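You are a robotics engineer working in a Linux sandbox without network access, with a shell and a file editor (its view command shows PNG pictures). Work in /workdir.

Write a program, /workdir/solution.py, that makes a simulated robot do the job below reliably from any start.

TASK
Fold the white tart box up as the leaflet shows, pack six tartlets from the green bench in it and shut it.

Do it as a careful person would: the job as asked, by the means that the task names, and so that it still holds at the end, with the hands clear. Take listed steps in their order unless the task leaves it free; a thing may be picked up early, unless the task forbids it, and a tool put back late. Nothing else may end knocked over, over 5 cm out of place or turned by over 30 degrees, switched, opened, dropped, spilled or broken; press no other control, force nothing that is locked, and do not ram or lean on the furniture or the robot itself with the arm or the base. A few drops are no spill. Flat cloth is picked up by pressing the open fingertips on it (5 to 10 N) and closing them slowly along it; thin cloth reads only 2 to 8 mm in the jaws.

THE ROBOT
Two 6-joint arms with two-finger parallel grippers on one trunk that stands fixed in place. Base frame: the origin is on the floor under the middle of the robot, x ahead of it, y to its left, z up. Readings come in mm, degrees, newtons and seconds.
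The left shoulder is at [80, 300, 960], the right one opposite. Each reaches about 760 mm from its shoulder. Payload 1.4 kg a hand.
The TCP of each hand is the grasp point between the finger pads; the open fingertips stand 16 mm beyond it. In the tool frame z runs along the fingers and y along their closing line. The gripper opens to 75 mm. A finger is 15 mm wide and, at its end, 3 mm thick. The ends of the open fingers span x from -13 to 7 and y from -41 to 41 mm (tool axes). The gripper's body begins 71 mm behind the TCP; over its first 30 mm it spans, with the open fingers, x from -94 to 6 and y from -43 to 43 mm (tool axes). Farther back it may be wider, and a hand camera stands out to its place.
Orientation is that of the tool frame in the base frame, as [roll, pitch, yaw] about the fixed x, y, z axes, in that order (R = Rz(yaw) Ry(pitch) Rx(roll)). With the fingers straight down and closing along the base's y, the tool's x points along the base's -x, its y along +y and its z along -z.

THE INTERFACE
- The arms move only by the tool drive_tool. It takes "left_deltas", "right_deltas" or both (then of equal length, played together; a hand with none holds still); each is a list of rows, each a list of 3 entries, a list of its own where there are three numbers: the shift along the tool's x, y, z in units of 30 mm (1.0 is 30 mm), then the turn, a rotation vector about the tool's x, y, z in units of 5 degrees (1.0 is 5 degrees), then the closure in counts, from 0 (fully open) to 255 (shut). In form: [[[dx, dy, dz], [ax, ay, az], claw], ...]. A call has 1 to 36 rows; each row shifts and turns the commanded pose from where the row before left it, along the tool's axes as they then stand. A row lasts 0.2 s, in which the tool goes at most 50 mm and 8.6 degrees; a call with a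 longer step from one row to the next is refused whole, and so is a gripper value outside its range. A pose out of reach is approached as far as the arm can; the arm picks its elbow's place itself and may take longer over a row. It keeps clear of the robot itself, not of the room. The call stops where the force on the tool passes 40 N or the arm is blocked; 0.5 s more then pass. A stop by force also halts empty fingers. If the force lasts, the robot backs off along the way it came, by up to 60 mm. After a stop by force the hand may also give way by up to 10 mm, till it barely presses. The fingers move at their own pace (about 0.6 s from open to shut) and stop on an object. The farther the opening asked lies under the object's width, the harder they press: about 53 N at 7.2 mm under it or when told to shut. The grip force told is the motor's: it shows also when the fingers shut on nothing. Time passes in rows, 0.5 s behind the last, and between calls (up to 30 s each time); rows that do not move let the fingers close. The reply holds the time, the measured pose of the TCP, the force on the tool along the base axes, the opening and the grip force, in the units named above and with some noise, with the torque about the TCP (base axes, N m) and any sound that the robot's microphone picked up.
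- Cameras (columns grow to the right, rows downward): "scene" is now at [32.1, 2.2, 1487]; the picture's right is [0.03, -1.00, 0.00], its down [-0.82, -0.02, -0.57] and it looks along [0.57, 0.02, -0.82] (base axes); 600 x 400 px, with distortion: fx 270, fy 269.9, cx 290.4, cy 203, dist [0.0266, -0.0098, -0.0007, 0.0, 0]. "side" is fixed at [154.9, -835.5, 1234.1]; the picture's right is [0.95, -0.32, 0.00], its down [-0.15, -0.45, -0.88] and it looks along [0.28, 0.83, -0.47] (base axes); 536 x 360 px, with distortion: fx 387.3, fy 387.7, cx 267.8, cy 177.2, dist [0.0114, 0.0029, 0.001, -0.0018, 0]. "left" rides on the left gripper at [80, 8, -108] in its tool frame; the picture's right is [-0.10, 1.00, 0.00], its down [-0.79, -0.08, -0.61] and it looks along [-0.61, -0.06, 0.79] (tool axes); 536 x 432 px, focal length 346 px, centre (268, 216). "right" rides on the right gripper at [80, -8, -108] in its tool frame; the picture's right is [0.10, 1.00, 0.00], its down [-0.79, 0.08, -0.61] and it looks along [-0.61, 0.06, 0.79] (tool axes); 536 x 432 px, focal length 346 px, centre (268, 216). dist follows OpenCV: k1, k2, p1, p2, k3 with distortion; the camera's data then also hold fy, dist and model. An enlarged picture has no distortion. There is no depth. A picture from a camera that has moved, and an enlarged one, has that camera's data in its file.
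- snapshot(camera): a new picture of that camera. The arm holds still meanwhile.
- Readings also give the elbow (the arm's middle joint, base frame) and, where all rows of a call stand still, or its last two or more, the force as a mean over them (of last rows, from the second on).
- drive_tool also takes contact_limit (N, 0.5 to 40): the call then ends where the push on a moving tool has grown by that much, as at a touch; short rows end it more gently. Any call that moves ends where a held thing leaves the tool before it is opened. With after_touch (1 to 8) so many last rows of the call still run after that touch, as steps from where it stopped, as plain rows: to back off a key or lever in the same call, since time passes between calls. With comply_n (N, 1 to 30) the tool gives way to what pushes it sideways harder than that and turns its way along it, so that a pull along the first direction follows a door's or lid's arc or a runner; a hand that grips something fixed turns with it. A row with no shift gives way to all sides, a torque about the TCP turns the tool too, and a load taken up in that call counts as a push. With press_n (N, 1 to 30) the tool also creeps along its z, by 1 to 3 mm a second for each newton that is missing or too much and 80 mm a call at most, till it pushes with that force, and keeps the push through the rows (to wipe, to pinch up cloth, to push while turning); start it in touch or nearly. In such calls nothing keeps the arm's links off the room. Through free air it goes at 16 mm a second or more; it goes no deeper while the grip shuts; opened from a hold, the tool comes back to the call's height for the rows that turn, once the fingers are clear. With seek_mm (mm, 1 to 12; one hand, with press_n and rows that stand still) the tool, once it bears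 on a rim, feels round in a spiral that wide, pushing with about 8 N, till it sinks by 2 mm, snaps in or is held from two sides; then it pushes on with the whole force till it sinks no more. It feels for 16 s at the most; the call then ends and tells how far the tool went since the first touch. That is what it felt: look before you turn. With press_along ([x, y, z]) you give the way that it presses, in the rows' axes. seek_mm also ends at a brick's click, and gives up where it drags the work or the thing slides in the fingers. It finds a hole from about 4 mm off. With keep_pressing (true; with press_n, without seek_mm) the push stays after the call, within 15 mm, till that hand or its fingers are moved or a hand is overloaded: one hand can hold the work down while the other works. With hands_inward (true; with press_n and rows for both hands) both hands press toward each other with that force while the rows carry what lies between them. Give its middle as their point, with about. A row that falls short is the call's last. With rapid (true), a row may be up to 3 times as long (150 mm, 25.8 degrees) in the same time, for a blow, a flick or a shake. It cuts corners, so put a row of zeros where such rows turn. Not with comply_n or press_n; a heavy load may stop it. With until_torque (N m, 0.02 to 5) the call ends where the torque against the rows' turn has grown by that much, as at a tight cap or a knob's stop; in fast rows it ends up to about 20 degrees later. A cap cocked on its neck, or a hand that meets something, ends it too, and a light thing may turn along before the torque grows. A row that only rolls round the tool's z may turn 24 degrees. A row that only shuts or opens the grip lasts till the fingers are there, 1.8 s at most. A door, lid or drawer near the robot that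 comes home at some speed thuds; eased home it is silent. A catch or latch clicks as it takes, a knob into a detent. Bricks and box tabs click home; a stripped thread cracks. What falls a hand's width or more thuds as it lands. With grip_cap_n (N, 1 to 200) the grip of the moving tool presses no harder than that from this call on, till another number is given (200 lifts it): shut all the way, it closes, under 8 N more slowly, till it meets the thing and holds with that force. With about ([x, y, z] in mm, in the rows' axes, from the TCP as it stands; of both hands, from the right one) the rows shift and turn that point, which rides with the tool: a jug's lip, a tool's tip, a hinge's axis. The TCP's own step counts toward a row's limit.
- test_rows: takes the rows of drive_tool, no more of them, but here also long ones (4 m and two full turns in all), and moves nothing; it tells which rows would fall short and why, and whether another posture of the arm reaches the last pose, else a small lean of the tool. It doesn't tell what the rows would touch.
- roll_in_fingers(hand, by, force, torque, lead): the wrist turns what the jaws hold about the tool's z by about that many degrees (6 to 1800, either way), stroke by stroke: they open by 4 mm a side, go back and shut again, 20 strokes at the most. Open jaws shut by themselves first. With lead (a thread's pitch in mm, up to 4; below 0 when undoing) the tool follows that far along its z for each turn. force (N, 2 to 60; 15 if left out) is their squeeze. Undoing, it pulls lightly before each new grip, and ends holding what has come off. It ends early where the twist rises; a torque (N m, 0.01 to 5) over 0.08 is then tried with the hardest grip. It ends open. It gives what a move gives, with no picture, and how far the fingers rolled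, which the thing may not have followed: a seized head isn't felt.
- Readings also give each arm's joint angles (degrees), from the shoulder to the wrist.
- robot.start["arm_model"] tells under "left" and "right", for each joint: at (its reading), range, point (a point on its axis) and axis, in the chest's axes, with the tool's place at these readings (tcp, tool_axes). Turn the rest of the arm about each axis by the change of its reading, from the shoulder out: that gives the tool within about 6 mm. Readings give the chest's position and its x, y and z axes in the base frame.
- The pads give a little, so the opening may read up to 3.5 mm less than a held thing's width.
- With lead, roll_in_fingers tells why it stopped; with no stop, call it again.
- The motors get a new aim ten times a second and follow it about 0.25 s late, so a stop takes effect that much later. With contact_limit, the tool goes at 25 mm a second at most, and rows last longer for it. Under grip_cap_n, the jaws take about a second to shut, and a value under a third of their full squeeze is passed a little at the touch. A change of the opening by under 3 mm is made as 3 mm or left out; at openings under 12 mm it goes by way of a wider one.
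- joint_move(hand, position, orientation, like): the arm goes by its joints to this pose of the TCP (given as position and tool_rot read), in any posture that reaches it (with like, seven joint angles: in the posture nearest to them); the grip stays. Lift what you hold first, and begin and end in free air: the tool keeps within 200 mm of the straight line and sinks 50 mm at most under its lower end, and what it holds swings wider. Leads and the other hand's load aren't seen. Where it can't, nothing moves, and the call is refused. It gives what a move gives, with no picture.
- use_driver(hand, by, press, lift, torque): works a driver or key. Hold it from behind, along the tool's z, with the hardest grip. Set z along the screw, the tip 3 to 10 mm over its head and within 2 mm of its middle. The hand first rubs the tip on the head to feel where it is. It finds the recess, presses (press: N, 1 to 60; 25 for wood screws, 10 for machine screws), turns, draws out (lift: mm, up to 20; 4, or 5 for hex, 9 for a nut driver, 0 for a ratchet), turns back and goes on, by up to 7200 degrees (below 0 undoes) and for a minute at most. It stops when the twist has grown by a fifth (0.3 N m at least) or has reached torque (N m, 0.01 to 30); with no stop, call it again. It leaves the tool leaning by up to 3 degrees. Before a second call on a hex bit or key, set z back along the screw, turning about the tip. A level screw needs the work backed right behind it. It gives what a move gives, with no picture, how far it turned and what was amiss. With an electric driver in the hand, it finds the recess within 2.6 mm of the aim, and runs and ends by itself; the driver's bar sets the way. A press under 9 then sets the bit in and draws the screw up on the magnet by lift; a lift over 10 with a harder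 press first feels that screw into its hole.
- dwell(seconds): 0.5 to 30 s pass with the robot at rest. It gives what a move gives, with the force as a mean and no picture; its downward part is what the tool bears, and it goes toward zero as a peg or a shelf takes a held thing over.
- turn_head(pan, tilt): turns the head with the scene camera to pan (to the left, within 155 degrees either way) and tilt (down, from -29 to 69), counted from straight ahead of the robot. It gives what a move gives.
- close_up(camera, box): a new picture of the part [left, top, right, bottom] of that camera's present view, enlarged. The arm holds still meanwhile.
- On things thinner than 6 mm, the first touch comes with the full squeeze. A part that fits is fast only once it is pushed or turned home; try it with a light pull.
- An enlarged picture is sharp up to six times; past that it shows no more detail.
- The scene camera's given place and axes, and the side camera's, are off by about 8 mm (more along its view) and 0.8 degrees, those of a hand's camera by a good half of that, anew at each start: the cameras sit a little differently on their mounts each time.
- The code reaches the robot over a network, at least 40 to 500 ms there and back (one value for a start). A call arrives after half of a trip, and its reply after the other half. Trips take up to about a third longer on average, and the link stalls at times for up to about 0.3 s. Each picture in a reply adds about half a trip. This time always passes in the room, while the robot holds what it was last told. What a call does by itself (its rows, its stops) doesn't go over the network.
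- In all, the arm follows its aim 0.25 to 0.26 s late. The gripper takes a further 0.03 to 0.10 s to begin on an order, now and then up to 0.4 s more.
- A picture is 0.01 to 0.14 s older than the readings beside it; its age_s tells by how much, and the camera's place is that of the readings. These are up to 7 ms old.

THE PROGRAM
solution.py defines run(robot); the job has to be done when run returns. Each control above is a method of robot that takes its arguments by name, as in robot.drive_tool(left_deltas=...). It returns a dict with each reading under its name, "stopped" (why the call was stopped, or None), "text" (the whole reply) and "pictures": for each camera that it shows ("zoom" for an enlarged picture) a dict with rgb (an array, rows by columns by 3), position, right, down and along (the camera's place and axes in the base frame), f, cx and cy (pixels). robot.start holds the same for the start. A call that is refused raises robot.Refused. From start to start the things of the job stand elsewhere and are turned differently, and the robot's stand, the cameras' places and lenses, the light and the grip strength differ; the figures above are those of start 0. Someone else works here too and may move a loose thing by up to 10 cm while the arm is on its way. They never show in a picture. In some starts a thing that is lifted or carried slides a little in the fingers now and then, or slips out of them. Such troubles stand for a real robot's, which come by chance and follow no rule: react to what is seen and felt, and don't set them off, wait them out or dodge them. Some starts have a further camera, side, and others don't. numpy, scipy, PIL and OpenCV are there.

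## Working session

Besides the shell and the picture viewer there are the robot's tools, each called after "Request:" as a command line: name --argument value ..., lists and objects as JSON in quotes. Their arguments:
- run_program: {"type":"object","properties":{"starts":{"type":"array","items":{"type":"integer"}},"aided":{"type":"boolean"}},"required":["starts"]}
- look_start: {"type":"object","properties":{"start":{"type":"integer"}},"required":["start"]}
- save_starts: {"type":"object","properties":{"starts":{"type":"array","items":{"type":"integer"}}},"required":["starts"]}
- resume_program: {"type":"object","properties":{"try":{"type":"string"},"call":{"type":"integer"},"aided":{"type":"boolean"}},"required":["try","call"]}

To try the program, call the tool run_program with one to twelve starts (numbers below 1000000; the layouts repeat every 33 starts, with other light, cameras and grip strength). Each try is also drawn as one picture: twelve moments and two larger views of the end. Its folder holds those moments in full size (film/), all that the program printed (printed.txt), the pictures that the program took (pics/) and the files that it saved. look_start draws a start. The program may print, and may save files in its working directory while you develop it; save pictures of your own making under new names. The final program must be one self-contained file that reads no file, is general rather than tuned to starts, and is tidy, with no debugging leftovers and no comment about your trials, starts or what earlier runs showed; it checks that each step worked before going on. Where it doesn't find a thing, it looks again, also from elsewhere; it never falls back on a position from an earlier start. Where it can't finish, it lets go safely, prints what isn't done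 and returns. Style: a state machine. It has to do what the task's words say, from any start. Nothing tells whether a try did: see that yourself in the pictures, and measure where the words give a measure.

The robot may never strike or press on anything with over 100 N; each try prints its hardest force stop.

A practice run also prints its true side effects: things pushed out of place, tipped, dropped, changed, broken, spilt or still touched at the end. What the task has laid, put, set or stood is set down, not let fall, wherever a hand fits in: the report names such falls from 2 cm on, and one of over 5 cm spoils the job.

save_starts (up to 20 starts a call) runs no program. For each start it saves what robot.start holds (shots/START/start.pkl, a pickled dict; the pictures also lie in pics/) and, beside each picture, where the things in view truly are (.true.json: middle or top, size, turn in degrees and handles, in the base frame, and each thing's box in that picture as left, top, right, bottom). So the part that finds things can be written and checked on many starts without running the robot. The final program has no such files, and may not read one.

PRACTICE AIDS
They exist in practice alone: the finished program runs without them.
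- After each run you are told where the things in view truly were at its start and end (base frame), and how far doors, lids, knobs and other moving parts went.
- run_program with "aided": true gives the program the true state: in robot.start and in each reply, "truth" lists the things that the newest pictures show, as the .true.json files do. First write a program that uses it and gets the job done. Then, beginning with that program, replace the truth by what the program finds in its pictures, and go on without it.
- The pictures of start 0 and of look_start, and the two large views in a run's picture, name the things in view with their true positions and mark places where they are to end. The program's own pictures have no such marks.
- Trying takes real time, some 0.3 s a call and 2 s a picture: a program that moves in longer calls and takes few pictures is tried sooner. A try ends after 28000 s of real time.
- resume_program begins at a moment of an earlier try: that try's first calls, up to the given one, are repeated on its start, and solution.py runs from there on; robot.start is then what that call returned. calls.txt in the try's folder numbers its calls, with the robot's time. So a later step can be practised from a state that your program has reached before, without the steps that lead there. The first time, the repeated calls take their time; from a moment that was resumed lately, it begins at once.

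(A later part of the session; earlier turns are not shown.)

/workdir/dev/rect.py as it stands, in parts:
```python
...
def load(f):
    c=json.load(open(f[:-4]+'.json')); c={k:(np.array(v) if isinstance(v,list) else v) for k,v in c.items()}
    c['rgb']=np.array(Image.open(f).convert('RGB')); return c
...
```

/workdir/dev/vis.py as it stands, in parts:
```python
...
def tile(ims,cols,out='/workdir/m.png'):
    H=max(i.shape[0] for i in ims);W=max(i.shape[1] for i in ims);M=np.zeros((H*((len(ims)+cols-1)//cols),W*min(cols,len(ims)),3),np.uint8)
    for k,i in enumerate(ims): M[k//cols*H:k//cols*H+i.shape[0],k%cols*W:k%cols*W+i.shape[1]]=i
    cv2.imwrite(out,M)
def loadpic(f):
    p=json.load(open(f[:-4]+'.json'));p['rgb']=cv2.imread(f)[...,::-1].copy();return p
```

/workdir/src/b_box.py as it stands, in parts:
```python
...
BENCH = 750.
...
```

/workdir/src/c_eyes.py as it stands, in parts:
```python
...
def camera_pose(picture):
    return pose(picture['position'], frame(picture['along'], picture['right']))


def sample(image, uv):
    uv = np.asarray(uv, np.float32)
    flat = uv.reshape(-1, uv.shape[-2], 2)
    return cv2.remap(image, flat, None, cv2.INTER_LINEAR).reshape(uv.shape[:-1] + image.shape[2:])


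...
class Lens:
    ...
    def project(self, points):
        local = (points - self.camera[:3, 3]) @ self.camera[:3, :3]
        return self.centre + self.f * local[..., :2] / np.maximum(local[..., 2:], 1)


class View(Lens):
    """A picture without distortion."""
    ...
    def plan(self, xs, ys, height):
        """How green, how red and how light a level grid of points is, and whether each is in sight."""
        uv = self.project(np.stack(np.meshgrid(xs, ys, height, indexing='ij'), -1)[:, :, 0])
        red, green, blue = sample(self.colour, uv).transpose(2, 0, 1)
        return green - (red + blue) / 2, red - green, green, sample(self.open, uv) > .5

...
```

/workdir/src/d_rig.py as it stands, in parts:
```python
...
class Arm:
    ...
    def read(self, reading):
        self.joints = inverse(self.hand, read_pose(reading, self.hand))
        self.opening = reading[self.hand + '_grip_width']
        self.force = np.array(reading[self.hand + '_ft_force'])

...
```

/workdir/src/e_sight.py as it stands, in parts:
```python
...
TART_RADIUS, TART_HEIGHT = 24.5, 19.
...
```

```bash
cd /workdir; cat src_hold/f_skills.py
```

```text
# ------------------------------------------------------------------ handling the card


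# The way of the leading fingertip that rolls the front wall over: inward of the crease, height, tilt, opening.
RAISE = [(-135, 40, 52, 0), (-124, 9, 52, 0), (-71, 9, 52, 0), (-65, 24, 52, 0), (-54, 42, 53, 10), (-39, 56, 54, 22), (-23, 64, 55, 30),
         (-6, 68, 55, 34), (12, 67, 52, 38)]
ROLL = [(24, 62, 44, 46), (33, 50, 28, 47), (35, 40, 12, 46), (32, 30, 0, 42)]
SQUEEZE = [(28, 31, 0, 32), (22, 31, 0, 25), (16, 30, 0, 18), (10, 30, 0, 10)]


def along_panel(angle, depth, along=0., lean=0., flip=1):
    """In a crease's frame: the fingers lie along a panel that stands at this angle, their tips at depth from the crease."""
    return spin([0, -1, 0], angle) @ pose([depth, along, 0], turn(UP, lean) @ frame([-1, 0, 0], [0, flip, 0])) @ shift(z=-TIP)


def astride(tilt, inner, width, along, lean, flip):
    """In a crease's frame: one fingertip stands on the card at x = inner, and the hand is tipped inward about it."""
    return shift(inner, along, CARD / 2) @ spin([0, -1, 0], tilt) @ shift(width / 2) @ along_panel(90, 0, 0, lean, flip)


def jaws_at_edge(crease, span, slope, skew, overlap, choice):
    """Pose and opening of jaws at this slope that reach over the edge of a panel which still lies askew between them."""
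    gap = overlap * np.tan(np.radians(skew))
    across = shift(z=gap / 2 - span * sin(skew))
    return crease @ spin([0, -1, 0], slope) @ across @ along_panel(0, span * cos(skew) - overlap, *choice), gap


def leading_tip(inward, height, tilt, width, along, lean, flip):
    """In a crease's frame: the inner fingertip is at this place, and the fingers point inward by tilt."""
    return shift(-inward, along, height) @ spin([0, -1, 0], 90 - tilt) @ shift(z=-width / 2) @ along_panel(0, 0, 0, lean, flip)


def best(candidates, score, what):
    """The candidate with the highest score; a score of None rules one out."""
    scored = [(value, i) for i, candidate in enumerate(candidates) if (value := score(candidate)) is not None]
    if not scored:
        raise Setback(f'no pose of the hand will do for {what}')
    return candidates[max(scored)[1]]


class Skills(Rig):
    """What the hands can do with the box. self.box is the box as it was last seen."""

    def things(self):
        card = self.box.points()
        return np.c_[card, np.full(len(card), 2.)]

    def standing(self, *spared):
        """Balls on the card that stands off the bench, but for these panels."""
        card = self.box.points(spared)
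        card = card[card[:, 2] > BENCH + 12]
        return np.c_[card, np.zeros(len(card))]

    def reach(self, arm, T, width):
        self.travel(arm, T, width, self.things())

    def withdraw(self, arm, step):
        """Shifts the hand by as much of this step as the arm allows."""
        for part in (1, .8, .6, .4, .2):
            T = shift(*np.multiply(step, part)) @ arm.aim
            if arm.room(T, arm.width) > .6:
                return self.move(arm, T, push=(0, 0, 0), rest=0)

    def let_go(self, arm, width, back=45):
        self.move(arm, arm.aim, width=width, push=(0, 0, 0), rest=3, grip_cap_n=200)
        self.withdraw(arm, -back * arm.aim[:3, 2])

    def press(self, arm, T, width, force):
        """Sets the fingertips down at T and pushes down."""
        self.reach(arm, shift(z=45) @ T, width)
        self.move(arm, shift(z=10) @ T)
        self.settle(arm)
        T = shift(z=-3) @ T
        self.move(arm, [T, (T, None, (0, 0, -force))], step=5)

    def release(self, arm):
        self.move(arm, arm.aim, push=(0, 0, 0), rest=0)
        self.withdraw(arm, 45 * UP)

    def slide_blank(self, target):
        """Drags the flat blank over the bench with the open fingertips pressed on its floor."""
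        arm, start = self.right, self.box.place

        def poses(choice):
            grip = fingertips([*choice[0], CARD], heading(choice[1]))
            return [blend(start, target, t) @ grip for t in (0, .5, 1)]

        def score(choice):
            room = min(arm.room(shift(z=z) @ T, OPEN) for T in poses(choice) for z in (0, 45))
            return min(room, 15) - np.abs(choice[0]).sum() / 20 if room > 3 else None

        choice = best([((x, y), a) for x in (-30, 0, 30) for y in (0, 30) for a in range(0, 360, 30)], score, 'sliding the blank')
        path = [shift(z=-3) @ T for T in poses(choice)]
        self.press(arm, poses(choice)[0], OPEN, 11)
        way = path[-1][:3, 3] - path[0][:3, 3]
        push = way / max(np.linalg.norm(way), 20) * 5 - 11 * UP
        self.move(arm, [(path[0], None, push)] + path[1:], step=12, twist=3)
        self.show(arm,'slid')
        self.release(arm)

    def prise(self, name, spots, span=None, headroom=0, inset=6, dk=4, kmax=55, margin=10, cap=15, flips=(1,-1)):
        """Lifts a panel that lies on the bench: the jaws take it from its crease to its edge, and the hand tips inward."""
        arm, crease, angle = self.right, self.box.crease(name), self.box.angles[name]
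        span = span or WIDTHS[name]
        first, last = (21, 14) if angle < 15 else (13, 10)
        extent = span * cos(angle) + CARD / 2 * sin(angle)
        width = min(extent + inset + margin, OPEN)
        level = -np.degrees(CARD / width) - .9
        other = np.vstack([self.other(arm), self.standing(*hanging_on(name))])

        def most_tilt(choice):
            T = crease @ astride(level, -inset, width, *choice)
            rooms = [arm.room(P, width, other) for P in (T, T @ shift(z=-55), shift(x=-14) @ T)]
            if min(rooms) <= 3:
                return None
            tilts = [k for k in range(5, kmax + 5, 5) if arm.room(crease @ astride(k, -inset, extent, *choice), extent, other) <= 3]
            return min(tilts, default=kmax + 5) - 5, min(*rooms, 10)

        def score(choice):
            found = most_tilt(choice)
            return found and sum(found) - .2 * abs(choice[1]) - .02 * abs(choice[0])

        choice = best([(a, lean, flip) for a in spots for lean in (0, -15, 15) for flip in flips], score, 'lifting the ' + name)
        tilt = most_tilt(choice)[0]
        log('prise',name,angle,choice,tilt)
        T = crease @ astride(level, -inset, width, *choice)
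        height = span * sin(angle) + headroom
        self.reach(arm, T @ shift(z=-height - 40), width)
        self.move(arm, T @ shift(z=-height - 12))
        self.settle(arm)
        T = shift(z=-3) @ T
        self.move(arm, T @ shift(z=-8), rest=0)
        self.move(arm, [T, (T, None, (0, 0, -first))], step=5)
        self.move(arm, T, width=0, rest=5, grip_cap_n=cap)
        held = arm.opening
        self.show(arm,'  held')
        inner = -inset + (width - held) / 2
        if held > extent - 8:
            self.move(arm, [(shift(z=-3) @ crease @ astride(k, inner, held, *choice), 0, (0, 0, -np.interp(k, [20, 45], [first, last])))
                            for k in np.r_[np.arange(level + dk, tilt, dk), tilt]], rest=0, twist=9, grip_cap_n=cap)
        self.show(arm,'  tilted')
        self.move(arm, [(shift(z=6) @ arm.aim, None, (0, 0, 0)), (shift(z=10) @ arm.aim, min(arm.opening + 16, OPEN))],
                  width=min(arm.opening + 4, OPEN), rest=1, grip_cap_n=200)
        self.move(arm, T @ shift(z=-55 - headroom), twist=8, rest=0)

    def plan_pinch(self, name, spots, target, place):
        """How to close the jaws on a panel that stands a little open, and how far it can be folded with the box at place."""
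        arm, crease, angle, span = self.right, self.box.crease(name), self.box.angles[name], WIDTHS[name]
        moved = Box(place, self.box.angles).crease(name)
        other, plans = self.other(arm), []
        for ahead in (0, 12, 24, 34, 44, 52, 58):
            start = angle + ahead
            if angle < 15 or start > max(95, angle):
                continue
            lowest = max(5 * cos(ahead) / sin(angle), (4 + (span * sin(ahead) + 11) * cos(start)) / sin(start))
            for choice in [(a, lean, flip) for a in spots for lean in (0, -15, 15, -30, 30) for flip in (1, -1)]:
                overlap = min(span * cos(ahead) - lowest - .12 * abs(choice[1]), 26)
                if overlap < 13:
                    continue
                closing = [jaws_at_edge(crease, span, start, skew, overlap, choice) for skew in np.linspace(ahead, 0, 8)]
                entry, width = closing[0][0], closing[0][1] + 19
                room = min(arm.room(T, w, other) for T, w in ((entry, width), (entry @ shift(z=-45), width), closing[-1]))
                if room <= 3:
                    continue
                blocked = [a for a in np.r_[np.arange(80, target, 5), target]
                           if arm.room(moved @ along_panel(a, span - overlap, *choice), 3, other) <= 3]
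                top = blocked[0] - 5 if blocked else target
                if top >= 90:
                    value = top + min(room, 10) + .5 * min(overlap, 20) - .2 * ahead - .15 * abs(choice[1]) - .03 * abs(choice[0])
                    plans.append((value, dict(start=start, top=top, depth=span - overlap, closing=closing, choice=choice, moved=moved)))
        return max(plans, key=lambda plan: plan[0])[1] if plans else None

    def fold(self, name, plan):
        """Pinches a panel, turns it about its crease past upright and brings it back to where it will rest."""
        arm, crease = self.right, self.box.crease(name)
        log('fold',name,{k:np.round(v,1).tolist() for k,v in plan.items() if k not in('closing','moved')})

        def at(angle, hinge=plan['moved']):
            return hinge @ along_panel(angle, plan['depth'], *plan['choice'])

        poses, widths = zip(*plan['closing'])
        self.reach(arm, poses[0] @ shift(z=-45), widths[0] + 19)
        self.move(arm, poses[0] @ shift(z=-30))
        self.settle(arm)
        self.move(arm, poses[0], step=6)
        self.move(arm, [(poses[0], widths[0] + 8)] + list(zip(poses[:1] + poses, widths + (0,))), rest=3)
        self.show(arm,'shut')
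        if not 1 < arm.opening < 8:
            raise Setback(f'the jaws did not close on the {name}')
        upright = max(plan['start'], 80)
        self.move(arm, [at(a, crease) for a in np.linspace(plan['start'], upright, 6)] + [at(upright)], step=14, twist=5)
        self.move(arm, [at(a) for a in np.linspace(upright, plan['top'], 10)], twist=8, rest=10)
        self.show(arm,'top')
        self.move(arm, [at(a) for a in np.linspace(plan['top'], max(sprung(plan['top']), upright), 9)], twist=8)
        self.let_go(arm, 30, 50)

    def hold_upright(self, name, spots, obstacles):
        """Stands the jaws astride a side: one fingertip presses the floor down and the other finger keeps the side upright."""
        arm, crease, span = self.right, self.box.crease(name), WIDTHS[name]
        obstacles = np.vstack([obstacles, self.standing(*hanging_on(name))])
        inset, tilt = min(50, OPEN - 10 - span * cos(self.box.angles[name])), 8
        width = CARD / 2 + inset * cos(tilt) + span * cos(95 - tilt)

        def score(choice):
            T = crease @ astride(tilt, -inset, OPEN, *choice)
            room = min(arm.room(T, OPEN, obstacles), arm.room(T @ shift(z=-75), OPEN))
            return min(room, 12) - .05 * abs(choice[1]) - .1 * abs(choice[0]) if room > 3 else None

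        choice = best([(a, lean, flip) for a in spots for lean in (0, -15, 15, -28, 28, -40, 40) for flip in (1, -1)], score, 'holding the ' + name)
        log('hold',choice,score(choice))
        T = shift(z=-2) @ crease @ astride(tilt, -inset, OPEN, *choice)
        self.reach(arm, T @ shift(z=-span / cos(choice[1]) - 25), OPEN)
        self.move(arm, T @ shift(z=-span / cos(choice[1]) - 10))
        self.settle(arm)
        self.move(arm, [T @ shift(z=-12), T, (T, None, -14 * UP)], step=8, rest=0)
        return shift(z=-2) @ crease @ astride(tilt, -inset, width, *choice), width

    def plan_press(self, arm, spots, obstacles):
        """A pose of the shut hand with its fingertips on one of these spots, as upright as may be."""
        def place(choice):
            spot, tilt, swing, roll = choice
            way = heading(bearing(spot - arm_base(arm.hand)) + swing) * sin(tilt) - UP * cos(tilt)
            return fingertips(spot, heading(roll), way)

        obstacles = np.vstack([obstacles, self.standing()])

        def score(choice):
            T = place(choice)
            room = arm.room(T, 0, obstacles)
            if room > 3:
                room = min(room, arm.room(shift(z=45) @ T, 0, obstacles), (apply(T, hand_hull(0))[:, 2].min() - BENCH - 18) / 2)
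            return min(room, 10) - .12 * choice[1] if room > 3 else None

        return place(best([(spot, tilt, swing, roll) for spot in spots for tilt in (0, 15, 25, 35, 45)
                           for swing in (range(-90, 91, 30) if tilt else (0,)) for roll in range(0, 360, 30)], score, 'holding the box'))

    def ear_pose(self, name, angle, side_angle, flip, lean):
        crease = self.box.bent({PANELS[name][0]: side_angle}).crease(name)
        upward = np.sign(crease[2, 1])
        return crease @ along_panel(angle, 41, upward * 29, (90 + lean) * upward, flip)

    def plan_ear(self, name, target=150, sides=(78, 86), leans=(0, -12, 12)):
        arm, angle = self.right, self.box.angles[name]

        def poses(choice):
            ahead, *grip = choice
            return [self.ear_pose(name, a, *grip) @ shift(z=z)
                    for a, z in [(a, 0) for a in np.linspace(angle + ahead, target, 9)] + [(angle + ahead, -45), (85, -40)]]

        def score(choice):
            room = min(arm.room(T, 20) for T in poses(choice))
            return min(room, 10) - .1 * choice[0] - .2 * abs(choice[1] - 86) - .15 * abs(choice[3]) if room > 2.5 else None

        choice = best([(ahead, side, flip, lean) for ahead in (0, 12, 24) for side in sides for flip in (1, -1)
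                       for lean in leans], score, 'folding the ' + name)
        log(name,angle,choice,score(choice))
        return choice, poses(choice)

    def fold_ear(self, name, choice, target=150, dwell=0):
        """Pinches an ear from above and turns it about its upright crease, while the other hand holds the box."""
        arm, angle, side = self.right, self.box.angles[name], self.box.angles[PANELS[name][0]]
        ahead, *grip = choice
        T = self.ear_pose(name, angle + ahead, *grip)
        start = pose(self.ear_pose(name, angle + ahead / 3, (side + grip[0]) / 2, *grip[1:])[:3, 3], T[:3, :3])
        width = 26 + abs(side - grip[0]) * .6 + ahead * .7
        self.reach(arm, start @ shift(z=-50), width)
        self.move(arm, start @ shift(z=-30))
        self.settle(arm)
        self.move(arm, start, step=6)
        self.move(arm, (T, 0), step=3, rest=3)
        self.show(arm,'shut')
        if not 1 < arm.opening < 8:
            raise Setback(f'the jaws did not close on the {name}')
        self.move(arm, [self.ear_pose(name, a, *grip) for a in np.linspace(angle + ahead, target, 21)], twist=8)
        self.show(arm,'top')
        if dwell:
            self.take(self.robot.dwell(seconds=dwell))
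        self.move(arm, [self.ear_pose(name, a, *grip) for a in np.linspace(target, sprung(target + 4), 10)], twist=8)
        self.let_go(arm, 26, 45)

    def pinch(self, arm, closing, what):
        poses, widths = zip(*closing)
        self.reach(arm, poses[0] @ shift(z=-45), widths[0] + 19)
        self.move(arm, poses[0] @ shift(z=-30))
        self.settle(arm)
        self.move(arm, poses[0], step=6)
        self.move(arm, [(poses[0], widths[0] + 8)] + list(zip(poses[:1] + poses, widths + (0,))), rest=3)
        self.show(arm,'shut')
        if not 1 < arm.opening < 8:
            raise Setback(f'the jaws did not close on the {what}')

    def roll_front(self):
        """The left hand shovels the front wall up, rolls the inner wall over the ears and squeezes the two together."""
        arm, crease = self.left, self.box.crease('front wall')

        def path(points, choice):
            return [(crease @ leading_tip(*point, *choice), point[3]) for point in points]

        def score(choice):
            room = min(arm.room(T, width) for T, width in path(RAISE + ROLL + SQUEEZE, choice))
            return min(room, 10) - .2 * abs(choice[1] - 21) if room > 3 else None

        choice = best([(47, lean, 1) for lean in (15, 18, 21, 24, 27, 30)], score, 'the front wall')
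        log('roll',choice,score(choice))
        swept = np.vstack([arm.balls(*item) for item in path(RAISE + ROLL, choice)])
        upright = self.hold_upright('far side', (0, -20, -40), swept)
        self.show(self.right,'hold');self.look()
        crease = self.box.crease('front wall')
        items = path(RAISE, choice)
        self.reach(arm, items[0][0], 0)
        self.settle(arm)
        self.move(arm, items[1:3], step=9)
        pushed = [(*item, crease[:3, :3] @ unit([-point[1], 0, -point[0]]) * 1.5) for item, point in zip(items, RAISE)]
        self.move(arm, pushed[3:-1], step=9, twist=4);self.show(arm,'up')
        self.move(self.right, upright, step=2);self.show(self.right,'upright')
        self.move(arm, pushed[-1:], step=9, twist=4);self.show(arm,'up')
        for item, point in zip(path(ROLL, choice), ROLL):
            for _ in range(4):
                self.track(arm, [item], 16, step=9, twist=4, yielding=True);self.show(arm,str(point)+str(arm.push))
                if arm.pose[2, 3] - arm.aim[2, 3] < 6 or point[2] > 20:
                    break
        self.move(arm, arm.aim, push=-4 * UP)
        self.move(self.right, self.right.aim, width=upright[1] + 7)
        for item in path(SQUEEZE, choice):
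            self.move(arm, [item], step=9, rest=2, yielding=True);self.show(arm,'sq')
        self.move(arm, arm.aim, width=0, push=(0, 0, 0), rest=4, yielding=True)
        self.let_go(self.right, OPEN, 70);self.show(arm,'free')

    def press_top(self):
        arm, crease = self.right, self.box.crease('front wall')
        obstacles = self.other(arm)

        def place(choice):
            return fingertips(apply(crease, [-1, choice[0], 56]), crease[:3, :3] @ heading(choice[1]),
                              crease[:3, :3] @ [0, sin(choice[2]), -cos(choice[2])])

        def score(choice):
            room = min(arm.room(shift(z=z) @ place(choice), 0, obstacles) for z in (0, 35))
            return min(room, 8) - .02 * abs(choice[0]) - 3 * abs(sin(choice[1])) - .2 * choice[2] if room > 2 else None

        choice = best([(a, roll, lean) for a in (-55, -70, -85) for roll in range(0, 360, 30) for lean in (0, 8)], score, 'pressing the wall home')
        log(choice,score(choice))
        T = place(choice)
        self.move(arm, arm.aim, width=0, rest=2)
        self.reach(arm, shift(z=35) @ T, 0)
        self.move(arm, shift(z=7) @ T)
        self.settle(arm)
        self.clicks = 0
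        T = shift(z=-3) @ T
        self.move(arm, [T, (T, None, -28 * UP)], step=5, rest=0);self.show(arm,'26')
        left = self.left
        self.move(left, left.aim, width=12, rest=2, yielding=True);self.show(left,'12')
        self.move(left, shift(z=BENCH + 13 - apply(left.pose, [0, 0, TIP])[2]) @ left.aim, step=6, yielding=True);self.show(left,'down')
        self.mark('onfloor')
        for cap in 25, 35, 200:
            self.move(left, left.aim, width=0, rest=7, grip_cap_n=cap, yielding=True);self.show(left,str(cap))
            self.move(left, left.aim, width=13, rest=5, grip_cap_n=200, yielding=True);self.show(left,'open')
            if self.clicks > 1:
                break
        self.release(arm)
```

```bash
cd /workdir; cat src_hold/g_back.py src_hold/h_shut.py; for f in dev/x0.py dev/lab.py dev/x.py dev/mk.sh dev/last.sh dev/vis.py dev/dry.py dev/off.py; do echo "#### $f"; cat $f; done
```

```text
class Back(Skills):
    def plan_grip(self, arm, walls, places):
        """A pose in which the jaws pinch one of these walls and can hold the tray at places: (place, balls to keep clear of)."""
        def place(choice):
            wall, *grip = choice
            return self.box.crease(wall) @ along_panel(90, 30, *grip)

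        def score(choice):
            T = place(choice)
            rooms = [arm.room(T, 24, self.other(arm)), arm.room(shift(z=45) @ T, 24)]
            rooms += [arm.room(P @ invert(self.box.place) @ T, 3, balls) for P, balls in places]
            return min(*rooms, 12) - .03 * abs(choice[2]) - .01 * abs(choice[1]) if min(rooms) > 3 else None

        choice = best([(wall, along, lean, flip) for wall in walls for along in (-35, -18, 0, 18, 35) for lean in (-50, -40, -30, -20, 20, 30, 40, 50)
                       for flip in (1, -1)], score, 'holding the tray')
        log('grip', choice, score(choice))
        return place(choice)

    def grip(self, arm, T, what, width=24, clear=40):
        """Comes down on an upright wall and pinches it."""
        self.reach(arm, shift(z=clear + 10) @ T, width)
        self.move(arm, shift(z=clear - 5) @ T)
        self.settle(arm)
        self.move(arm, T, step=7)
        self.move(arm, T, width=0, rest=4)
        if not 1 < arm.opening < 13:
            raise Setback(f'the jaws did not close on the {what}')

    def ungrip(self, arm, width=24):
        self.move(arm, arm.aim, width=width, push=(0, 0, 0), rest=3, grip_cap_n=200)
        self.withdraw(arm, 50 * UP)

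    def raise_back(self):
        """Rolls the tray over its back crease while the lid lies on the bench, and sets it down again."""
        arm, box = self.right, self.box
        hinge = box.crease('back wall')

        def poses(choice, angles):
            slide, wall, *grip = choice
            T = box.crease(wall) @ along_panel(90, 28, 0, *grip)
            return [hinge @ shift(-slide * a / 90, 0, -min(a / 8, 4)) @ spin([0, 1, 0], a) @ invert(hinge) @ T for a in angles]

        def score(choice):
            room = min(arm.room(T, 9, self.other(arm)) for T in poses(choice, range(0, 91, 15)))
            return min(room, 12) - .1 * abs(choice[2]) - .02 * choice[0] if room > 3 else None

        choice = best([(slide, wall, lean, flip) for slide in (60, 120) for wall in ('near side', 'far side')
                       for lean in (-30, -15, 15, 30) for flip in (1, -1)], score, 'raising the back wall')
        log('back', choice, score(choice))
        self.grip(arm, poses(choice, [0])[0], choice[1])
        self.move(arm, poses(choice, np.linspace(0, 45, 10)), step=14, twist=5); self.show(arm, '45'); self.look()
        self.move(arm, poses(choice, np.linspace(45, 90, 10)), step=14, twist=5); self.show(arm, '90'); self.look()
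        self.take(self.robot.dwell(seconds=20))
        self.move(arm, poses(choice, np.linspace(90, 0, 19)), step=14, twist=5); self.show(arm, '0')
        self.ungrip(arm)

    def plan_lid_fold(self, box, name, target, obstacles=None):
        """Poses in which the right hand pinches a wing from its upper end or the flap from its edge, and turns it to target."""
        arm, start = self.right, box.angles[name]

        def place(choice, angle, part):
            _, tilt, (along, lean, flip) = choice
            crease = box.bent({'back wall': box.angles['back wall'] + tilt * part}).crease(name)
            if name == 'flap':
                return crease @ along_panel(angle, 22, along, lean, flip)
            up = 1 if name == 'near wing' else -1
            return crease @ along_panel(angle, 29, up * along, up * lean, up)

        def poses(choice, count):
            first = start + choice[0]
            return [place(choice, first + t * (target - first), t) for t in np.linspace(0, 1, count)]

        def score(choice):
            path = poses(choice, 7)
            room = min(arm.room(T, 20, obstacles) for T in path + [path[0] @ shift(z=-50), place(choice, sprung(target), 0) @ shift(z=-45)])
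            return min(room, 10) - .15 * choice[0] - .06 * abs(choice[1]) - .02 * abs(choice[2][0]) if room > 3 else None

        if name == 'flap':
            choices = [(ahead, tilt, (along, lean, flip)) for ahead in (0, 15, 30) for tilt in (0, -15, -30) for along in (0, -40, 40)
                       for lean in (0, -25, 25) for flip in (1, -1)]
        else:
            choices = [(ahead, tilt, (38, lean, 1)) for ahead in (0, 15, 30) for tilt in (0, 15, 30) for lean in (72, 62, 82)]
        choice = best(choices, score, 'folding the ' + name)
        log(name, choice, score(choice))
        return choice, poses(choice, 20), lambda angle, part: place(choice, angle, part)

    def fold_on_lid(self, name, target, dwell):
        arm, start = self.right, self.box.angles[name]
        choice, path, place = self.plan_lid_fold(self.box, name, target, self.other(arm))
        entry = pose(place(start + choice[0] / 3, 0)[:3, 3], path[0][:3, :3])
        width = 30 + .7 * choice[0]
        self.reach(arm, entry @ shift(z=-50), width)
        self.move(arm, entry @ shift(z=-32))
        self.settle(arm)
        self.move(arm, entry, step=6); self.show(arm, 'in')
        self.move(arm, (path[0], 0), step=3, rest=3); self.show(arm, 'shut')
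        if not 1 < arm.opening < 8:
            raise Setback(f'the jaws did not close on the {name}')
        self.move(arm, path, twist=8); self.show(arm, 'top'); self.look()
        if dwell:
            self.take(self.robot.dwell(seconds=dwell))
        rest = sprung(target) * (1.1 if dwell else 1)
        self.move(arm, [place(target + t * (rest - target), 1 - t) for t in np.linspace(0, 1, 10)], twist=8)
        self.let_go(arm, 30, 45)

    def carry_tray(self, arm, target):
        """Sets the tray that the arm holds down at target."""
        start, grip = self.box.place, invert(self.box.place) @ arm.aim
        self.move(arm, [shift(z=3) @ blend(start, target, t) @ grip for t in np.linspace(0, 1, 10)] + [target @ grip], step=15, twist=4)
        self.box = Box(target, self.box.angles)


class Shut(Back):
    def plan_tips(self, arm, crease, points, what, obstacles=None):
        """The best way to lead a fingertip through points (inward, height, tilt, opening) of a crease's frame."""
        def score(choice):
            room = min(arm.room(crease @ leading_tip(*point, *choice), abs(point[3]), obstacles) for point in points)
            return min(room, 10) - .1 * abs(choice[1]) - .05 * abs(choice[0]) if room > 3 else None

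        choice = best([(along, lean, flip) for along in (0, -30, 30) for lean in (0, -12, 12, -24, 24, -36, 36) for flip in (1, -1)], score, what)
        log(what, choice, score(choice))
        return choice

    def shut_lid(self):
        left, right, box = self.left, self.right, self.box
        back, front = box.crease('back wall'), box.crease('front wall')
        forward = -back[:3, 0]
        arc = [(45 * sin(a) - 4.4 * cos(a), 49.6 + 45 * cos(a) + 4.4 * sin(a), 45, 56) for a in (0, 15, 30, 45, 58, 70)]
        points = [(-205, 130, 45, 56), (-150, 80, 45, 56), (-80, 90, 45, 56)] + arc
        grip = self.plan_tips(right, back, points, 'pushing the lid over')
        path = [back @ leading_tip(*point, *grip) for point in points]
        stops = [(-45, 70, 60, 0), (-20, 41, 60, 0), (-4, 39, 60, 0)]
        choice = self.plan_tips(left, front, stops, 'backing the front wall', right.sweep(path, 56))
        stop = [front @ leading_tip(*point, *choice) for point in stops]
        self.reach(left, stop[0], 0)
        self.move(left, stop[1])
        self.settle(left)
        self.move(left, stop[2], step=6)
        self.reach(right, path[0], 56)
        self.move(right, path[1:3], step=15); self.show(right, 'under')
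        self.move(right, path[3], step=15, push=2 * forward); self.show(right, 'upright')
        self.move(left, left.aim, push=-2 * forward)
        for T in path[4:] + path[-1:]:
            self.track(right, [T], 7, step=8); self.look(); self.show(right, 'arc' + str(right.push))
        self.move(right, right.aim, push=right.push - forward * (right.push @ forward - .5)); self.look(); self.show(right, 'eased')
        self.move(left, stop[0], push=(0, 0, 0), rest=0)
        self.look(); self.mark('lid')
        self.tuck_flap()

    def tuck_flap(self):
        left, right = self.left, self.right
        front = self.box.crease('front wall')
        x, _, z = apply(invert(front) @ self.box.crease('flap') @ spin([0, -1, 0], self.box.angles['flap']), [22, 0, -CARD / 2])
        log('flap at', x, z)
        points = [(-x - 40, z + 30, 55, 0), (-x - 8, z + 8, 55, 0), (-x, z, 55, 0), (18, 97, 57, 0), (27, 90, 60, 0), (25, 78, 60, 0), (21, 68, 60, 0)]
        choice = self.plan_tips(left, front, points, 'tucking the flap in', self.other(left))
        items = [front @ leading_tip(*point, *choice) for point in points]
        self.reach(left, items[0], 0)
        self.move(left, items[1])
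        self.settle(left); self.look(); self.show(left, 'ready')
        for item in items[2:]:
            self.track(left, [item], 7, step=6); self.look(); self.show(left, 'tuck' + str(left.push))
        self.mark('tucked')
        start = right.aim
        for drop in 6, 12, 15:
            self.track(right, [shift(z=-drop) @ start], 12); self.look(); self.show(right, 'down' + str(right.push))
        self.move(left, front @ leading_tip(-25, 72, 60, 0, *choice), push=(0, 0, 0)); self.look(); self.show(left, 'off')
        self.move(left, front @ leading_tip(-15, 110, 45, 0, *choice))
        self.move(left, [front @ leading_tip(30, 100, 45, 0, *choice), front @ leading_tip(30, 50, 45, 0, *choice), (front @ leading_tip(30, 50, 45, 0, *choice), None, -5 * UP)], step=8); self.look(); self.show(left, 'pressed')
        self.mark('pressed')
        self.move(right, right.aim @ shift(z=-50), push=(0, 0, 0)); self.look(); self.show(left, 'alone')
        self.release(left); self.look(); log(self.state())
        self.take(self.robot.dwell(seconds=10)); self.look(); log(self.state())
        self.take(self.robot.dwell(seconds=30)); self.look()
#### dev/x0.py
class X(Lab,Shut):
    def __init__(s): pass
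    def side(s,name,W=None,target=135):
        for i in range(5):
            s.look()
            plan=s.plan_pinch(name,(0,-40,40),target,s.box.place if W is None else W)
            if plan: return s.fold(name,plan)
            s.prise(name,(0,-40,40))
        raise SystemExit
    def front_ear(s,name,spots):
        s.look();c,P=s.plan_ear(name)
        T=s.plan_press(s.left,apply(s.box.place,spots),s.right.sweep(P,20))
        s.reach(s.right,shift(z=15)@P[-2],30)
        s.press(s.left,T,0,10);s.show(s.left,'hold');s.look()
        s.fold_ear(name,c);s.release(s.left);s.reach(s.left,pose([330,130,900],frame([0,-.3,-1],[-1,.3,0])),0);s.look()
    def back_ear(s,name,wall):
        s.look();c,P=s.plan_ear(name,155,(90,))
        T=s.plan_grip(s.left,[wall],[(s.box.place,s.right.sweep(P,10))])
        s.park();s.reach(s.right,shift(y=-60,z=50)@P[0],30)
        s.grip(s.left,T,wall);s.show(s.left,'hold');s.look()
        s.fold_ear(name,c,155,15);s.ungrip(s.left);s.look()
    def park(s): s.reach(s.left,pose([330,130,900],frame([0,-.3,-1],[-1,.3,0])),s.left.width)
#### dev/lab.py
import pickle,zlib,time
LOG = open('log.txt', 'w')
np.set_printoptions(precision=1, suppress=True, linewidth=200)
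def log(*a):
    print(*[round(float(x),1) if isinstance(x,(float,np.floating)) else x for x in a], file=LOG); LOG.flush()
RESUME=None;TRACE=12
def short(k): return ''.join(x[0] for x in k.split())
class Counter:
    def __init__(s,robot,n): s._r=robot; s.n=n; s.start=robot.start; s.Refused=robot.Refused; s.known={}; s.B=None; s.tilt=0; s.tarts=[]; s.t=0; s.note(robot.start)
    def note(s,r):
        s.t=r.get('time',s.t)
        for t in r.get('truth',[]):
            if 'now' in t and 'tart box' in t['name']:
                s.known[t['name'][15:].replace('right','near').replace('left','far').replace('lid wing','wing').replace('lid flap','flap').replace('tuck ','')]=t['now']
            if t['name']=='white tart box': s.B=pose([t['centre'][0],t['centre'][1],750],turn(UP,t['yaw'])) if t['tilt']<6 else pose(t['centre'],turn(UP,t['yaw'])@turn([1,0,0],t['tilt']))@shift(z=-1.4); s.tilt=t['tilt']
        ta=[t['centre']+[t['tilt']] for t in r.get('truth',[]) if t['name']=='tartlet']
        if len(ta)==6: s.tarts=ta
        for l in r.get('text','').split('\n'):
            if any(k in l for k in('sound','hear','click','short','thud')): log('  !!',l[:160])
    def __getattr__(s,k):
        f=getattr(s._r,k)
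        def g(**kw):
            s.n+=1; B=s.B; r=f(**kw); s.note(r)
            if 'pictures' in r and r['pictures']: s.pic=list(r['pictures'].values())[0]
            if B is not None and np.linalg.norm(s.B[:3,3]-B[:3,3])>TRACE: log('  ~moved',(s.B[:2,3]-B[:2,3]).round(),k,where())
            return r
        return g
def where(tb=None):
    import traceback
    return [f.name+':'+str(f.lineno) for f in (traceback.extract_tb(tb) if tb else traceback.extract_stack()) if f.name not in('g','send','move','run','main','<module>','withdraw','where','<lambda>','work') and 'solution' in f.filename][-3:]
KINDS=('Arm','Box','Lens')
def dump(o):
    if type(o).__name__ in KINDS: return (type(o).__name__,{k:dump(v) for k,v in o.__dict__.items()})
    return o
def undump(o):
    if isinstance(o,tuple) and len(o)==2 and isinstance(o[0],str) and o[0] in KINDS:
        x=object.__new__(globals()[o[0]]); x.__dict__.update({k:undump(v) for k,v in o[1].items()}); return x
    return o
class Lab:
    "mixin for experiments: compares with the truth, marks for resuming"
    G=np.eye(4);verbose=False;watch=()
    def __init__(s,robot):
        s.marks={};s.looks=[];s.t0=time.time()
        if RESUME:
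            d=pickle.loads(zlib.decompress(RESUME[1])); s.robot=Counter(robot,RESUME[0]); s.robot.known,s.robot.B,s.robot.tarts=d.pop('_truth')
            s.__dict__.update({k:undump(v) for k,v in d.items()}); s.reading=robot.start
        else: super().__init__(Counter(robot,0))
    def mark(s,name):
        d={k:dump(v) for k,v in s.__dict__.items() if k not in('robot','marks','reading','looks','result','t0','verbose','watch')}; d['_truth']=(s.robot.known,s.robot.B,s.robot.tarts)
        s.marks[s.robot.n]=(s.robot.n,zlib.compress(pickle.dumps(d))); pickle.dump(s.marks,open('marks.pkl','wb')); log(f'@{s.robot.n}',name,f't={s.robot.t:.0f}/{time.time()-s.t0:.0f}')
    def truth(s):
        R=s.robot
        if R.B is None: return ''
        return f"box{R.B[:2,3].round()} y{bearing(R.B[:,0])%360:.0f} t{R.tilt:.0f} "+' '.join(f"{short(k)}={v:.0f}" for k,v in R.known.items() if (k in s.unsure or k in s.watch))
    def show(s,arm,tag=''):
        B=invert(s.box.place if s.robot.B is None else s.G@s.robot.B); M=arm.pose; w=arm.opening
        log('   >',tag,arm.hand[0],'tips',apply(B@M,[0,w/2,16]).round(),apply(B@M,[0,-w/2,16]).round() if w>4 else '','err',(B[:3,:3]@(M[:3,3]-arm.aim[:3,3])).round(),'F',(B[:3,:3]@arm.force).round(),'w',w,'g',round(s.reading[arm.hand+'_gripper_force']),s.truth())
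    def adjust(s):
        super().adjust()
        if s.robot.B is not None: s.G=s.box.place@invert(s.robot.B)
    def report(s,view,box,agreed,shown,lifted):
        R=s.robot;T=None if R.B is None else Box(s.G@R.B,dict(R.known))
        pic={**R.pic,'rgb':cv2.imencode('.png',R.pic['rgb'])[1]}
        s.looks.append(dict(n=R.n,pic=pic,camera=view.camera,open=np.packbits(view.open>0),guess=dump(s.box),before=dump(s.before),unsure=s.unsure,lifted=lifted,truth=dump(T),found=dump(box)))
        pickle.dump(s.looks,open('looks.pkl','wb'))
        names=[k for k in NAMES if k in s.unsure or (T and abs(T.angles[k]-box.angles[k])>4)]
        log(f' look{R.n} {agreed/(shown+10):.2f}',box.place[:2,3].round(),round(bearing(box.place[:,0])%360),'e',offset(T.place,box.place)[[0,1,5]].round() if T else '',
            ' '.join(f"{short(k)}={box.angles[k]:.0f}"+(f"({T.angles[k]:.0f})" if T else '') for k in names))

def run(robot):
    s=X(robot)
    try: s.main()
    except (Exception,SystemExit) as e: log('FAILED',repr(e)[:200],where(e.__traceback__))
#### dev/x.py
class X(Lab,Sight):
    def main(s):
        s.find_blank(-5,58);s.mark('found')
        s.calibrate(0);s.mark('calibrated')
        x=s.result.x;log('G',offset(s.robot.B,s.box.place),'scene',x[3:9]);log('L',x[9:27]);log('R',x[27:]);log('res',np.linalg.norm(s.result.fun[:6*len(s.sightings)].reshape(-1,6),axis=1))
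        T=apply(s.G,np.array(s.robot.tarts)[:,:3])[:,:2];F=np.array(s.tartlets);log('edge',s.edge,'fence',s.left.fence[::20].round(),'tarts',len(F),(F-T[cdist(F,T).argmin(1)]).round().T.tolist())
        pickle.dump((s.sightings,s.eyes,s.robot.B,s.result.jac,s.bench),open('cal.pkl','wb'))
#### dev/mk.sh
#!/bin/sh
# usage: mk.sh [run_start call]  -> builds solution.py from src + lab + x.py
cd /workdir; python3 - "$@" <<'PY'
import sys,pickle,glob
src=''.join(open(f).read() for f in sorted(glob.glob('src/[a-y]_*.py')))+open('dev/lab.py').read()
if len(sys.argv)>2:
    d=glob.glob(f'runs/{sys.argv[1]}*')[0];m=pickle.load(open(d+'/marks.pkl','rb'))[int(sys.argv[2])];src+=f'\nRESUME={m!r}\n';print(d[5:],m[0])
src+=open('dev/x.py').read();open('solution.py','w').write(src);compile(src,'solution.py','exec')
PY
#### dev/last.sh
#!/bin/sh
# last.sh [run prefix] [grep -v pattern]
cd /workdir; r=${1:-$(ls runs | tail -1 | cut -c1-3)}; for d in runs/${r}*; do echo "== $d"; sed 's/  */ /g; s/\[ /[/g; s/ \]/]/g; s/\.\([] ]\)/\1/g' $d/log.txt | grep -v -E "${2:-^XXX}" | cut -c1-220; done
#### dev/vis.py
import glob,sys,pickle,time,json
exec(''.join(open(f).read() for f in sorted(glob.glob('/workdir/src/[a-y]_*.py'))))
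np.set_printoptions(precision=1,suppress=True,linewidth=200)
def overlay(v,box,scale=1):
    im=np.clip(np.exp(v.colour)-8,0,255).astype(np.uint8)[...,::-1].copy();im=(im*(.6+.4*v.open[...,None])).astype(np.uint8)
    im=cv2.resize(im,None,fx=scale,fy=scale,interpolation=cv2.INTER_CUBIC);r=v.rims(box)
    for uv,d,w in zip(r['uv'],r['darkening'],r['weight']):
        cv2.circle(im,tuple(int(x) for x in ((uv+.5)*scale-.5).round()),1,{1:(0,0,255),-1:(255,0,0),0:(0,255,255)}[int(d)],-1)
    return im
def tile(ims,cols,out='/workdir/m.png'):
    H=max(i.shape[0] for i in ims);W=max(i.shape[1] for i in ims);M=np.zeros((H*((len(ims)+cols-1)//cols),W*min(cols,len(ims)),3),np.uint8)
    for k,i in enumerate(ims): M[k//cols*H:k//cols*H+i.shape[0],k%cols*W:k%cols*W+i.shape[1]]=i
    cv2.imwrite(out,M)
def loadpic(f):
    p=json.load(open(f[:-4]+'.json'));p['rgb']=cv2.imread(f)[...,::-1].copy();return p
#### dev/dry.py
# dry run of solution.py (built with a mark): no physics, arms go where they are told
import sys,traceback
src=open('/workdir/solution.py').read().replace("open('log.txt', 'w')","sys.stdout")
exec(src)
class Fake:
    Refused=Exception
    start={'text':'','left_gripper_force':0,'right_gripper_force':0}
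    def __getattr__(s,k): return lambda **kw:{'text':''}
def send(s,arm,commands,**k): arm.joints=arm.goal.copy(); arm.opening=max(arm.width,2.2)
X.send=send;X.take=lambda s,r:None;X.mark=lambda s,n:log('mark',n);X.show=lambda *a:None
X.look=lambda s,*a,**k:s.box
s=X();s.begin(Fake())
s.main()
#### dev/off.py
import glob,sys
exec(''.join(open(f).read() for f in sorted(glob.glob('/workdir/src/[a-y]_*.py')))+open('/workdir/dev/lab.py').read().replace("open('log.txt', 'w')","sys.stdout"))
class FakeRobot: start=pickle.load(open('/workdir/shots/0/start.pkl','rb'))
def offline(cls=None):
    s=(cls or Skills)(FakeRobot);s.left.goal=s.left.solve(pose([300,350,950],frame([0,0,-1],[-1,0,0])));return s
```

View /workdir/start0/pics/000_side.png

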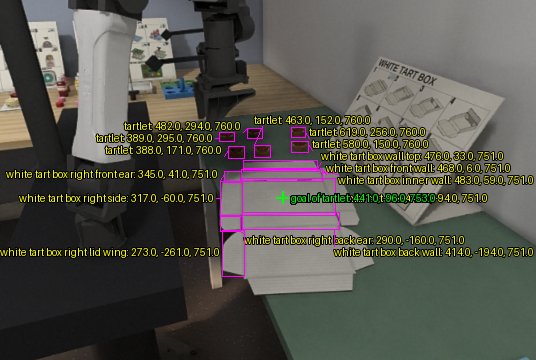

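```bash
cd /workdir; ls runs | tail -8; ls runs/083*0/ 2>/dev/null | head -20; d=$(ls -d runs/083* | head -1); ls $d $d/pics | head -60; dev/last.sh 083 ' view' | head -50; python3 - <<'E'
import json,glob
for n in range(20):
    t=json.load(open(glob.glob(f'/workdir/shots/{n}/pics/*scene*.true.json')[0]))
    t=t if isinstance(t,list) else t.get('things',t)
    b=[x for x in t if x['name']=='white tart box'][0]
    ta=[[round(v) for v in x['centre'][:2]] for x in t if x['name']=='tartlet']
    print(n,[round(v) for v in b['centre'][:2]],round(b['yaw']%360),ta)
E
```

```text
079_start0
080_start0
081_start0
082_start0
083_start0
083_start10
083_start16
083_start6
runs/083_start0/:
calls.txt
film
film.png
log.txt
marks.pkl
pics
printed.txt
solution.py

runs/083_start10/:
calls.txt
film
film.png
log.txt
marks.pkl
pics
printed.txt
solution.py
runs/083_start0:
calls.txt
film
film.png
log.txt
marks.pkl
pics
printed.txt
solution.py

runs/083_start0/pics:
000_left.json
000_left.png
000_right.json
000_right.png
000_scene.json
000_scene.png
000_side.json
000_side.png
007_scene.json
007_scene.png
008_zoom.json
008_zoom.png
009_zoom.json
009_zoom.png
010_zoom.json
010_zoom.png
011_zoom.json
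011_zoom.png
015_right.json
015_right.png
019_right.json
019_right.png
022_right.json
022_right.png
029_right.json
029_right.png
033_right.json
033_right.png
036_right.json
036_right.png
040_right.json
040_right.png
044_right.json
044_right.png
047_right.json
047_right.png
051_right.json
051_right.png
== runs/083_start0
blank [440 -96] 165.0 [2.8 -2.4 -6.7 0.2 -0.1 -0.9] 46.9
@10 found t=9/7
 !! right hand out of reach, approached as far as the arm can: row 3 (row 3: the arm would meet the robot's body; short by 4.0 mm and 5.0 degrees)
FAILED Setback('there is no clear way for the hand') ['park:821', 'reach:815', 'travel:737']
== runs/083_start10
blank [384 -104] -168.0 [-0.5 0.4 -2.7 0.4 -0.2 -1] 46.2
@10 found t=9/7
@81 calibrated t=135/95
G [-9.9 3.5 0 0 0 0.1] scene [2.4 9.6 -11.3 -0.3 0.3 -0.3]
L [-0.1 0.4 0.4 4.4 0.4 1.9 5.7 1.3 -2.8 0.6 0.1 0 -0.5 -0.3 4.8 0.1 0.2 0.1]
R [0.3 -0.5 0.7 2 -0.1 1.5 1.9 -0.3 -4.8 -0.2 0.6 0.1 5.2 -1 -1.2 0.1 -0.2 -0.3]
res [0.6 1.4 2.1 1.2 2.7 1.8 2.6 1.5 1.3 1.9 2.3 1.7 1.9 1.7 1.9 2.4 1.4 2.5 2.8 1.4 2.1 1.9 0.8]
FAILED ValueError('XA must be a 2-dimensional array.') []
== runs/083_start16
FAILED Setback('there is no clear way for the hand') ['park:821', 'reach:815', 'travel:737']
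== runs/083_start6
blank [452 -80] -174.0 [6.7 -5.5 -14.5 1 0.2 2.5] 48.0
@10 found t=8/7
@81 calibrated t=125/87
G [-11.2 -2.8 0 0 0 -0.6] scene [-5.3 -5.4 -10.5 0.3 0.7 -0.4]
L [0.7 0.2 0 1.1 1.2 -1.9 -4.1 -3.4 -3.6 0.1 0.5 -0.2 -4.4 -1.7 -5.6 -0 0.2 0.4]
R [-0.5 0 0.8 3.6 -0.8 0.6 2.3 -0.1 -4.5 -0.3 0.1 -0.1 -0.1 -0.5 4.1 -0 -0 0]
res [0.7 1.3 1.4 1.9 1.4 1.1 2 1.8 1.7 1.6 2.2 2.6 1.7 2.4 2.1 1.4 1.8 2 2.5 2.9 0.5 2]
FAILED ValueError('XA must be a 2-dimensional array.') []
0 [441, -94] 165 [[388, 171], [389, 295], [580, 150], [463, 152], [619, 256], [482, 294]]
1 [448, -202] 150 [[623, 151], [371, 73], [561, 40], [385, 154], [484, 44], [474, 154]]
2 [498, -97] 155 [[509, 169], [633, 124], [434, 290], [429, 132], [674, 217], [524, 272]]
3 [481, -333] 166 [[402, -39], [615, -25], [506, 59], [404, 90], [543, -107], [478, -26]]
4 [515, -202] 163 [[428, 64], [449, 178], [541, 63], [539, 182], [635, 71], [719, 111]]
5 [403, -221] 193 [[299, 14], [409, 150], [420, 21], [513, 25], [320, 112], [596, 35]]
6 [472, -89] 189 [[462, 275], [560, 267], [615, 168], [357, 287], [474, 149], [373, 141]]
7 [451, -178] 173 [[392, 79], [586, 162], [479, 58], [635, 66], [481, 143], [392, 176]]
8 [431, -85] 185 [[410, 164], [369, 243], [496, 162], [609, 134], [622, 251], [453, 249]]
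9 [452, -283] 187 [[382, 63], [598, -58], [479, -25], [388, -32], [485, 54], [569, 34]]
10 [375, -112] 191 [[541, 260], [318, 173], [553, 175], [387, 250], [390, 175], [304, 290]]
11 [450, -313] 188 [[486, -63], [562, 69], [466, 38], [371, 61], [584, -56], [402, -58]]
12 [403, -213] 187 [[432, 67], [360, 149], [605, 158], [358, 46], [440, 155], [531, 3]]
13 [480, -104] 168 [[590, 126], [697, 173], [487, 215], [401, 248], [341, 103], [490, 125]]
14 [346, -171] 150 [[390, 75], [476, 140], [295, 68], [560, 89], [375, 153], [290, 192]]
15 [427, -174] 179 [[333, 153], [431, 196], [313, 77], [599, 83], [419, 67], [553, 166]]
16 [370, -342] 189 [[453, 23], [375, 26], [467, 132], [268, 24], [434, -89], [289, 128]]
17 [402, -122] 186 [[440, 127], [440, 205], [548, 113], [354, 240], [327, 125], [552, 233]]
18 [440, -259] 184 [[335, 91], [293, -53], [604, -8], [422, -28], [520, -25], [414, 93]]
19 [511, -299] 156 [[451, 75], [619, 86], [615, -47], [538, 74], [450, -40], [533, -22]]
```

```bash
cd /workdir; cat > dev/t.py <<'E'
exec(open('/workdir/dev/vis.py').read())
ims=[]
for d in '0','6','10':
    p=loadpic(f'/workdir/runs/083_start{d}/pics/011_zoom.png');v=View(p,camera_pose(p))
    xs,ys=np.arange(250,720,1.5),np.arange(-50,400,1.5)
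    g,r,l,seen=v.plan(xs,ys,BENCH+TART_HEIGHT)
    uv=v.project(np.stack(np.meshgrid(xs,ys,BENCH+TART_HEIGHT,indexing='ij'),-1)[:,:,0])
    rgb=sample(p['rgb'],uv)[::-1,::-1,::-1]
    rr=np.clip((r-np.median(r[seen]))*200,0,255).astype(np.uint8)[::-1,::-1]
    ims+=[rgb,cv2.applyColorMap(rr,cv2.COLORMAP_JET)]
    print(p['rgb'].shape,p['f'])
tile(ims[0::2]+ims[1::2],3)
E
python3 dev/t.py
```

```text
(396, 600, 3) 529.5
(396, 600, 3) 528.2
(396, 600, 3) 490.1
```

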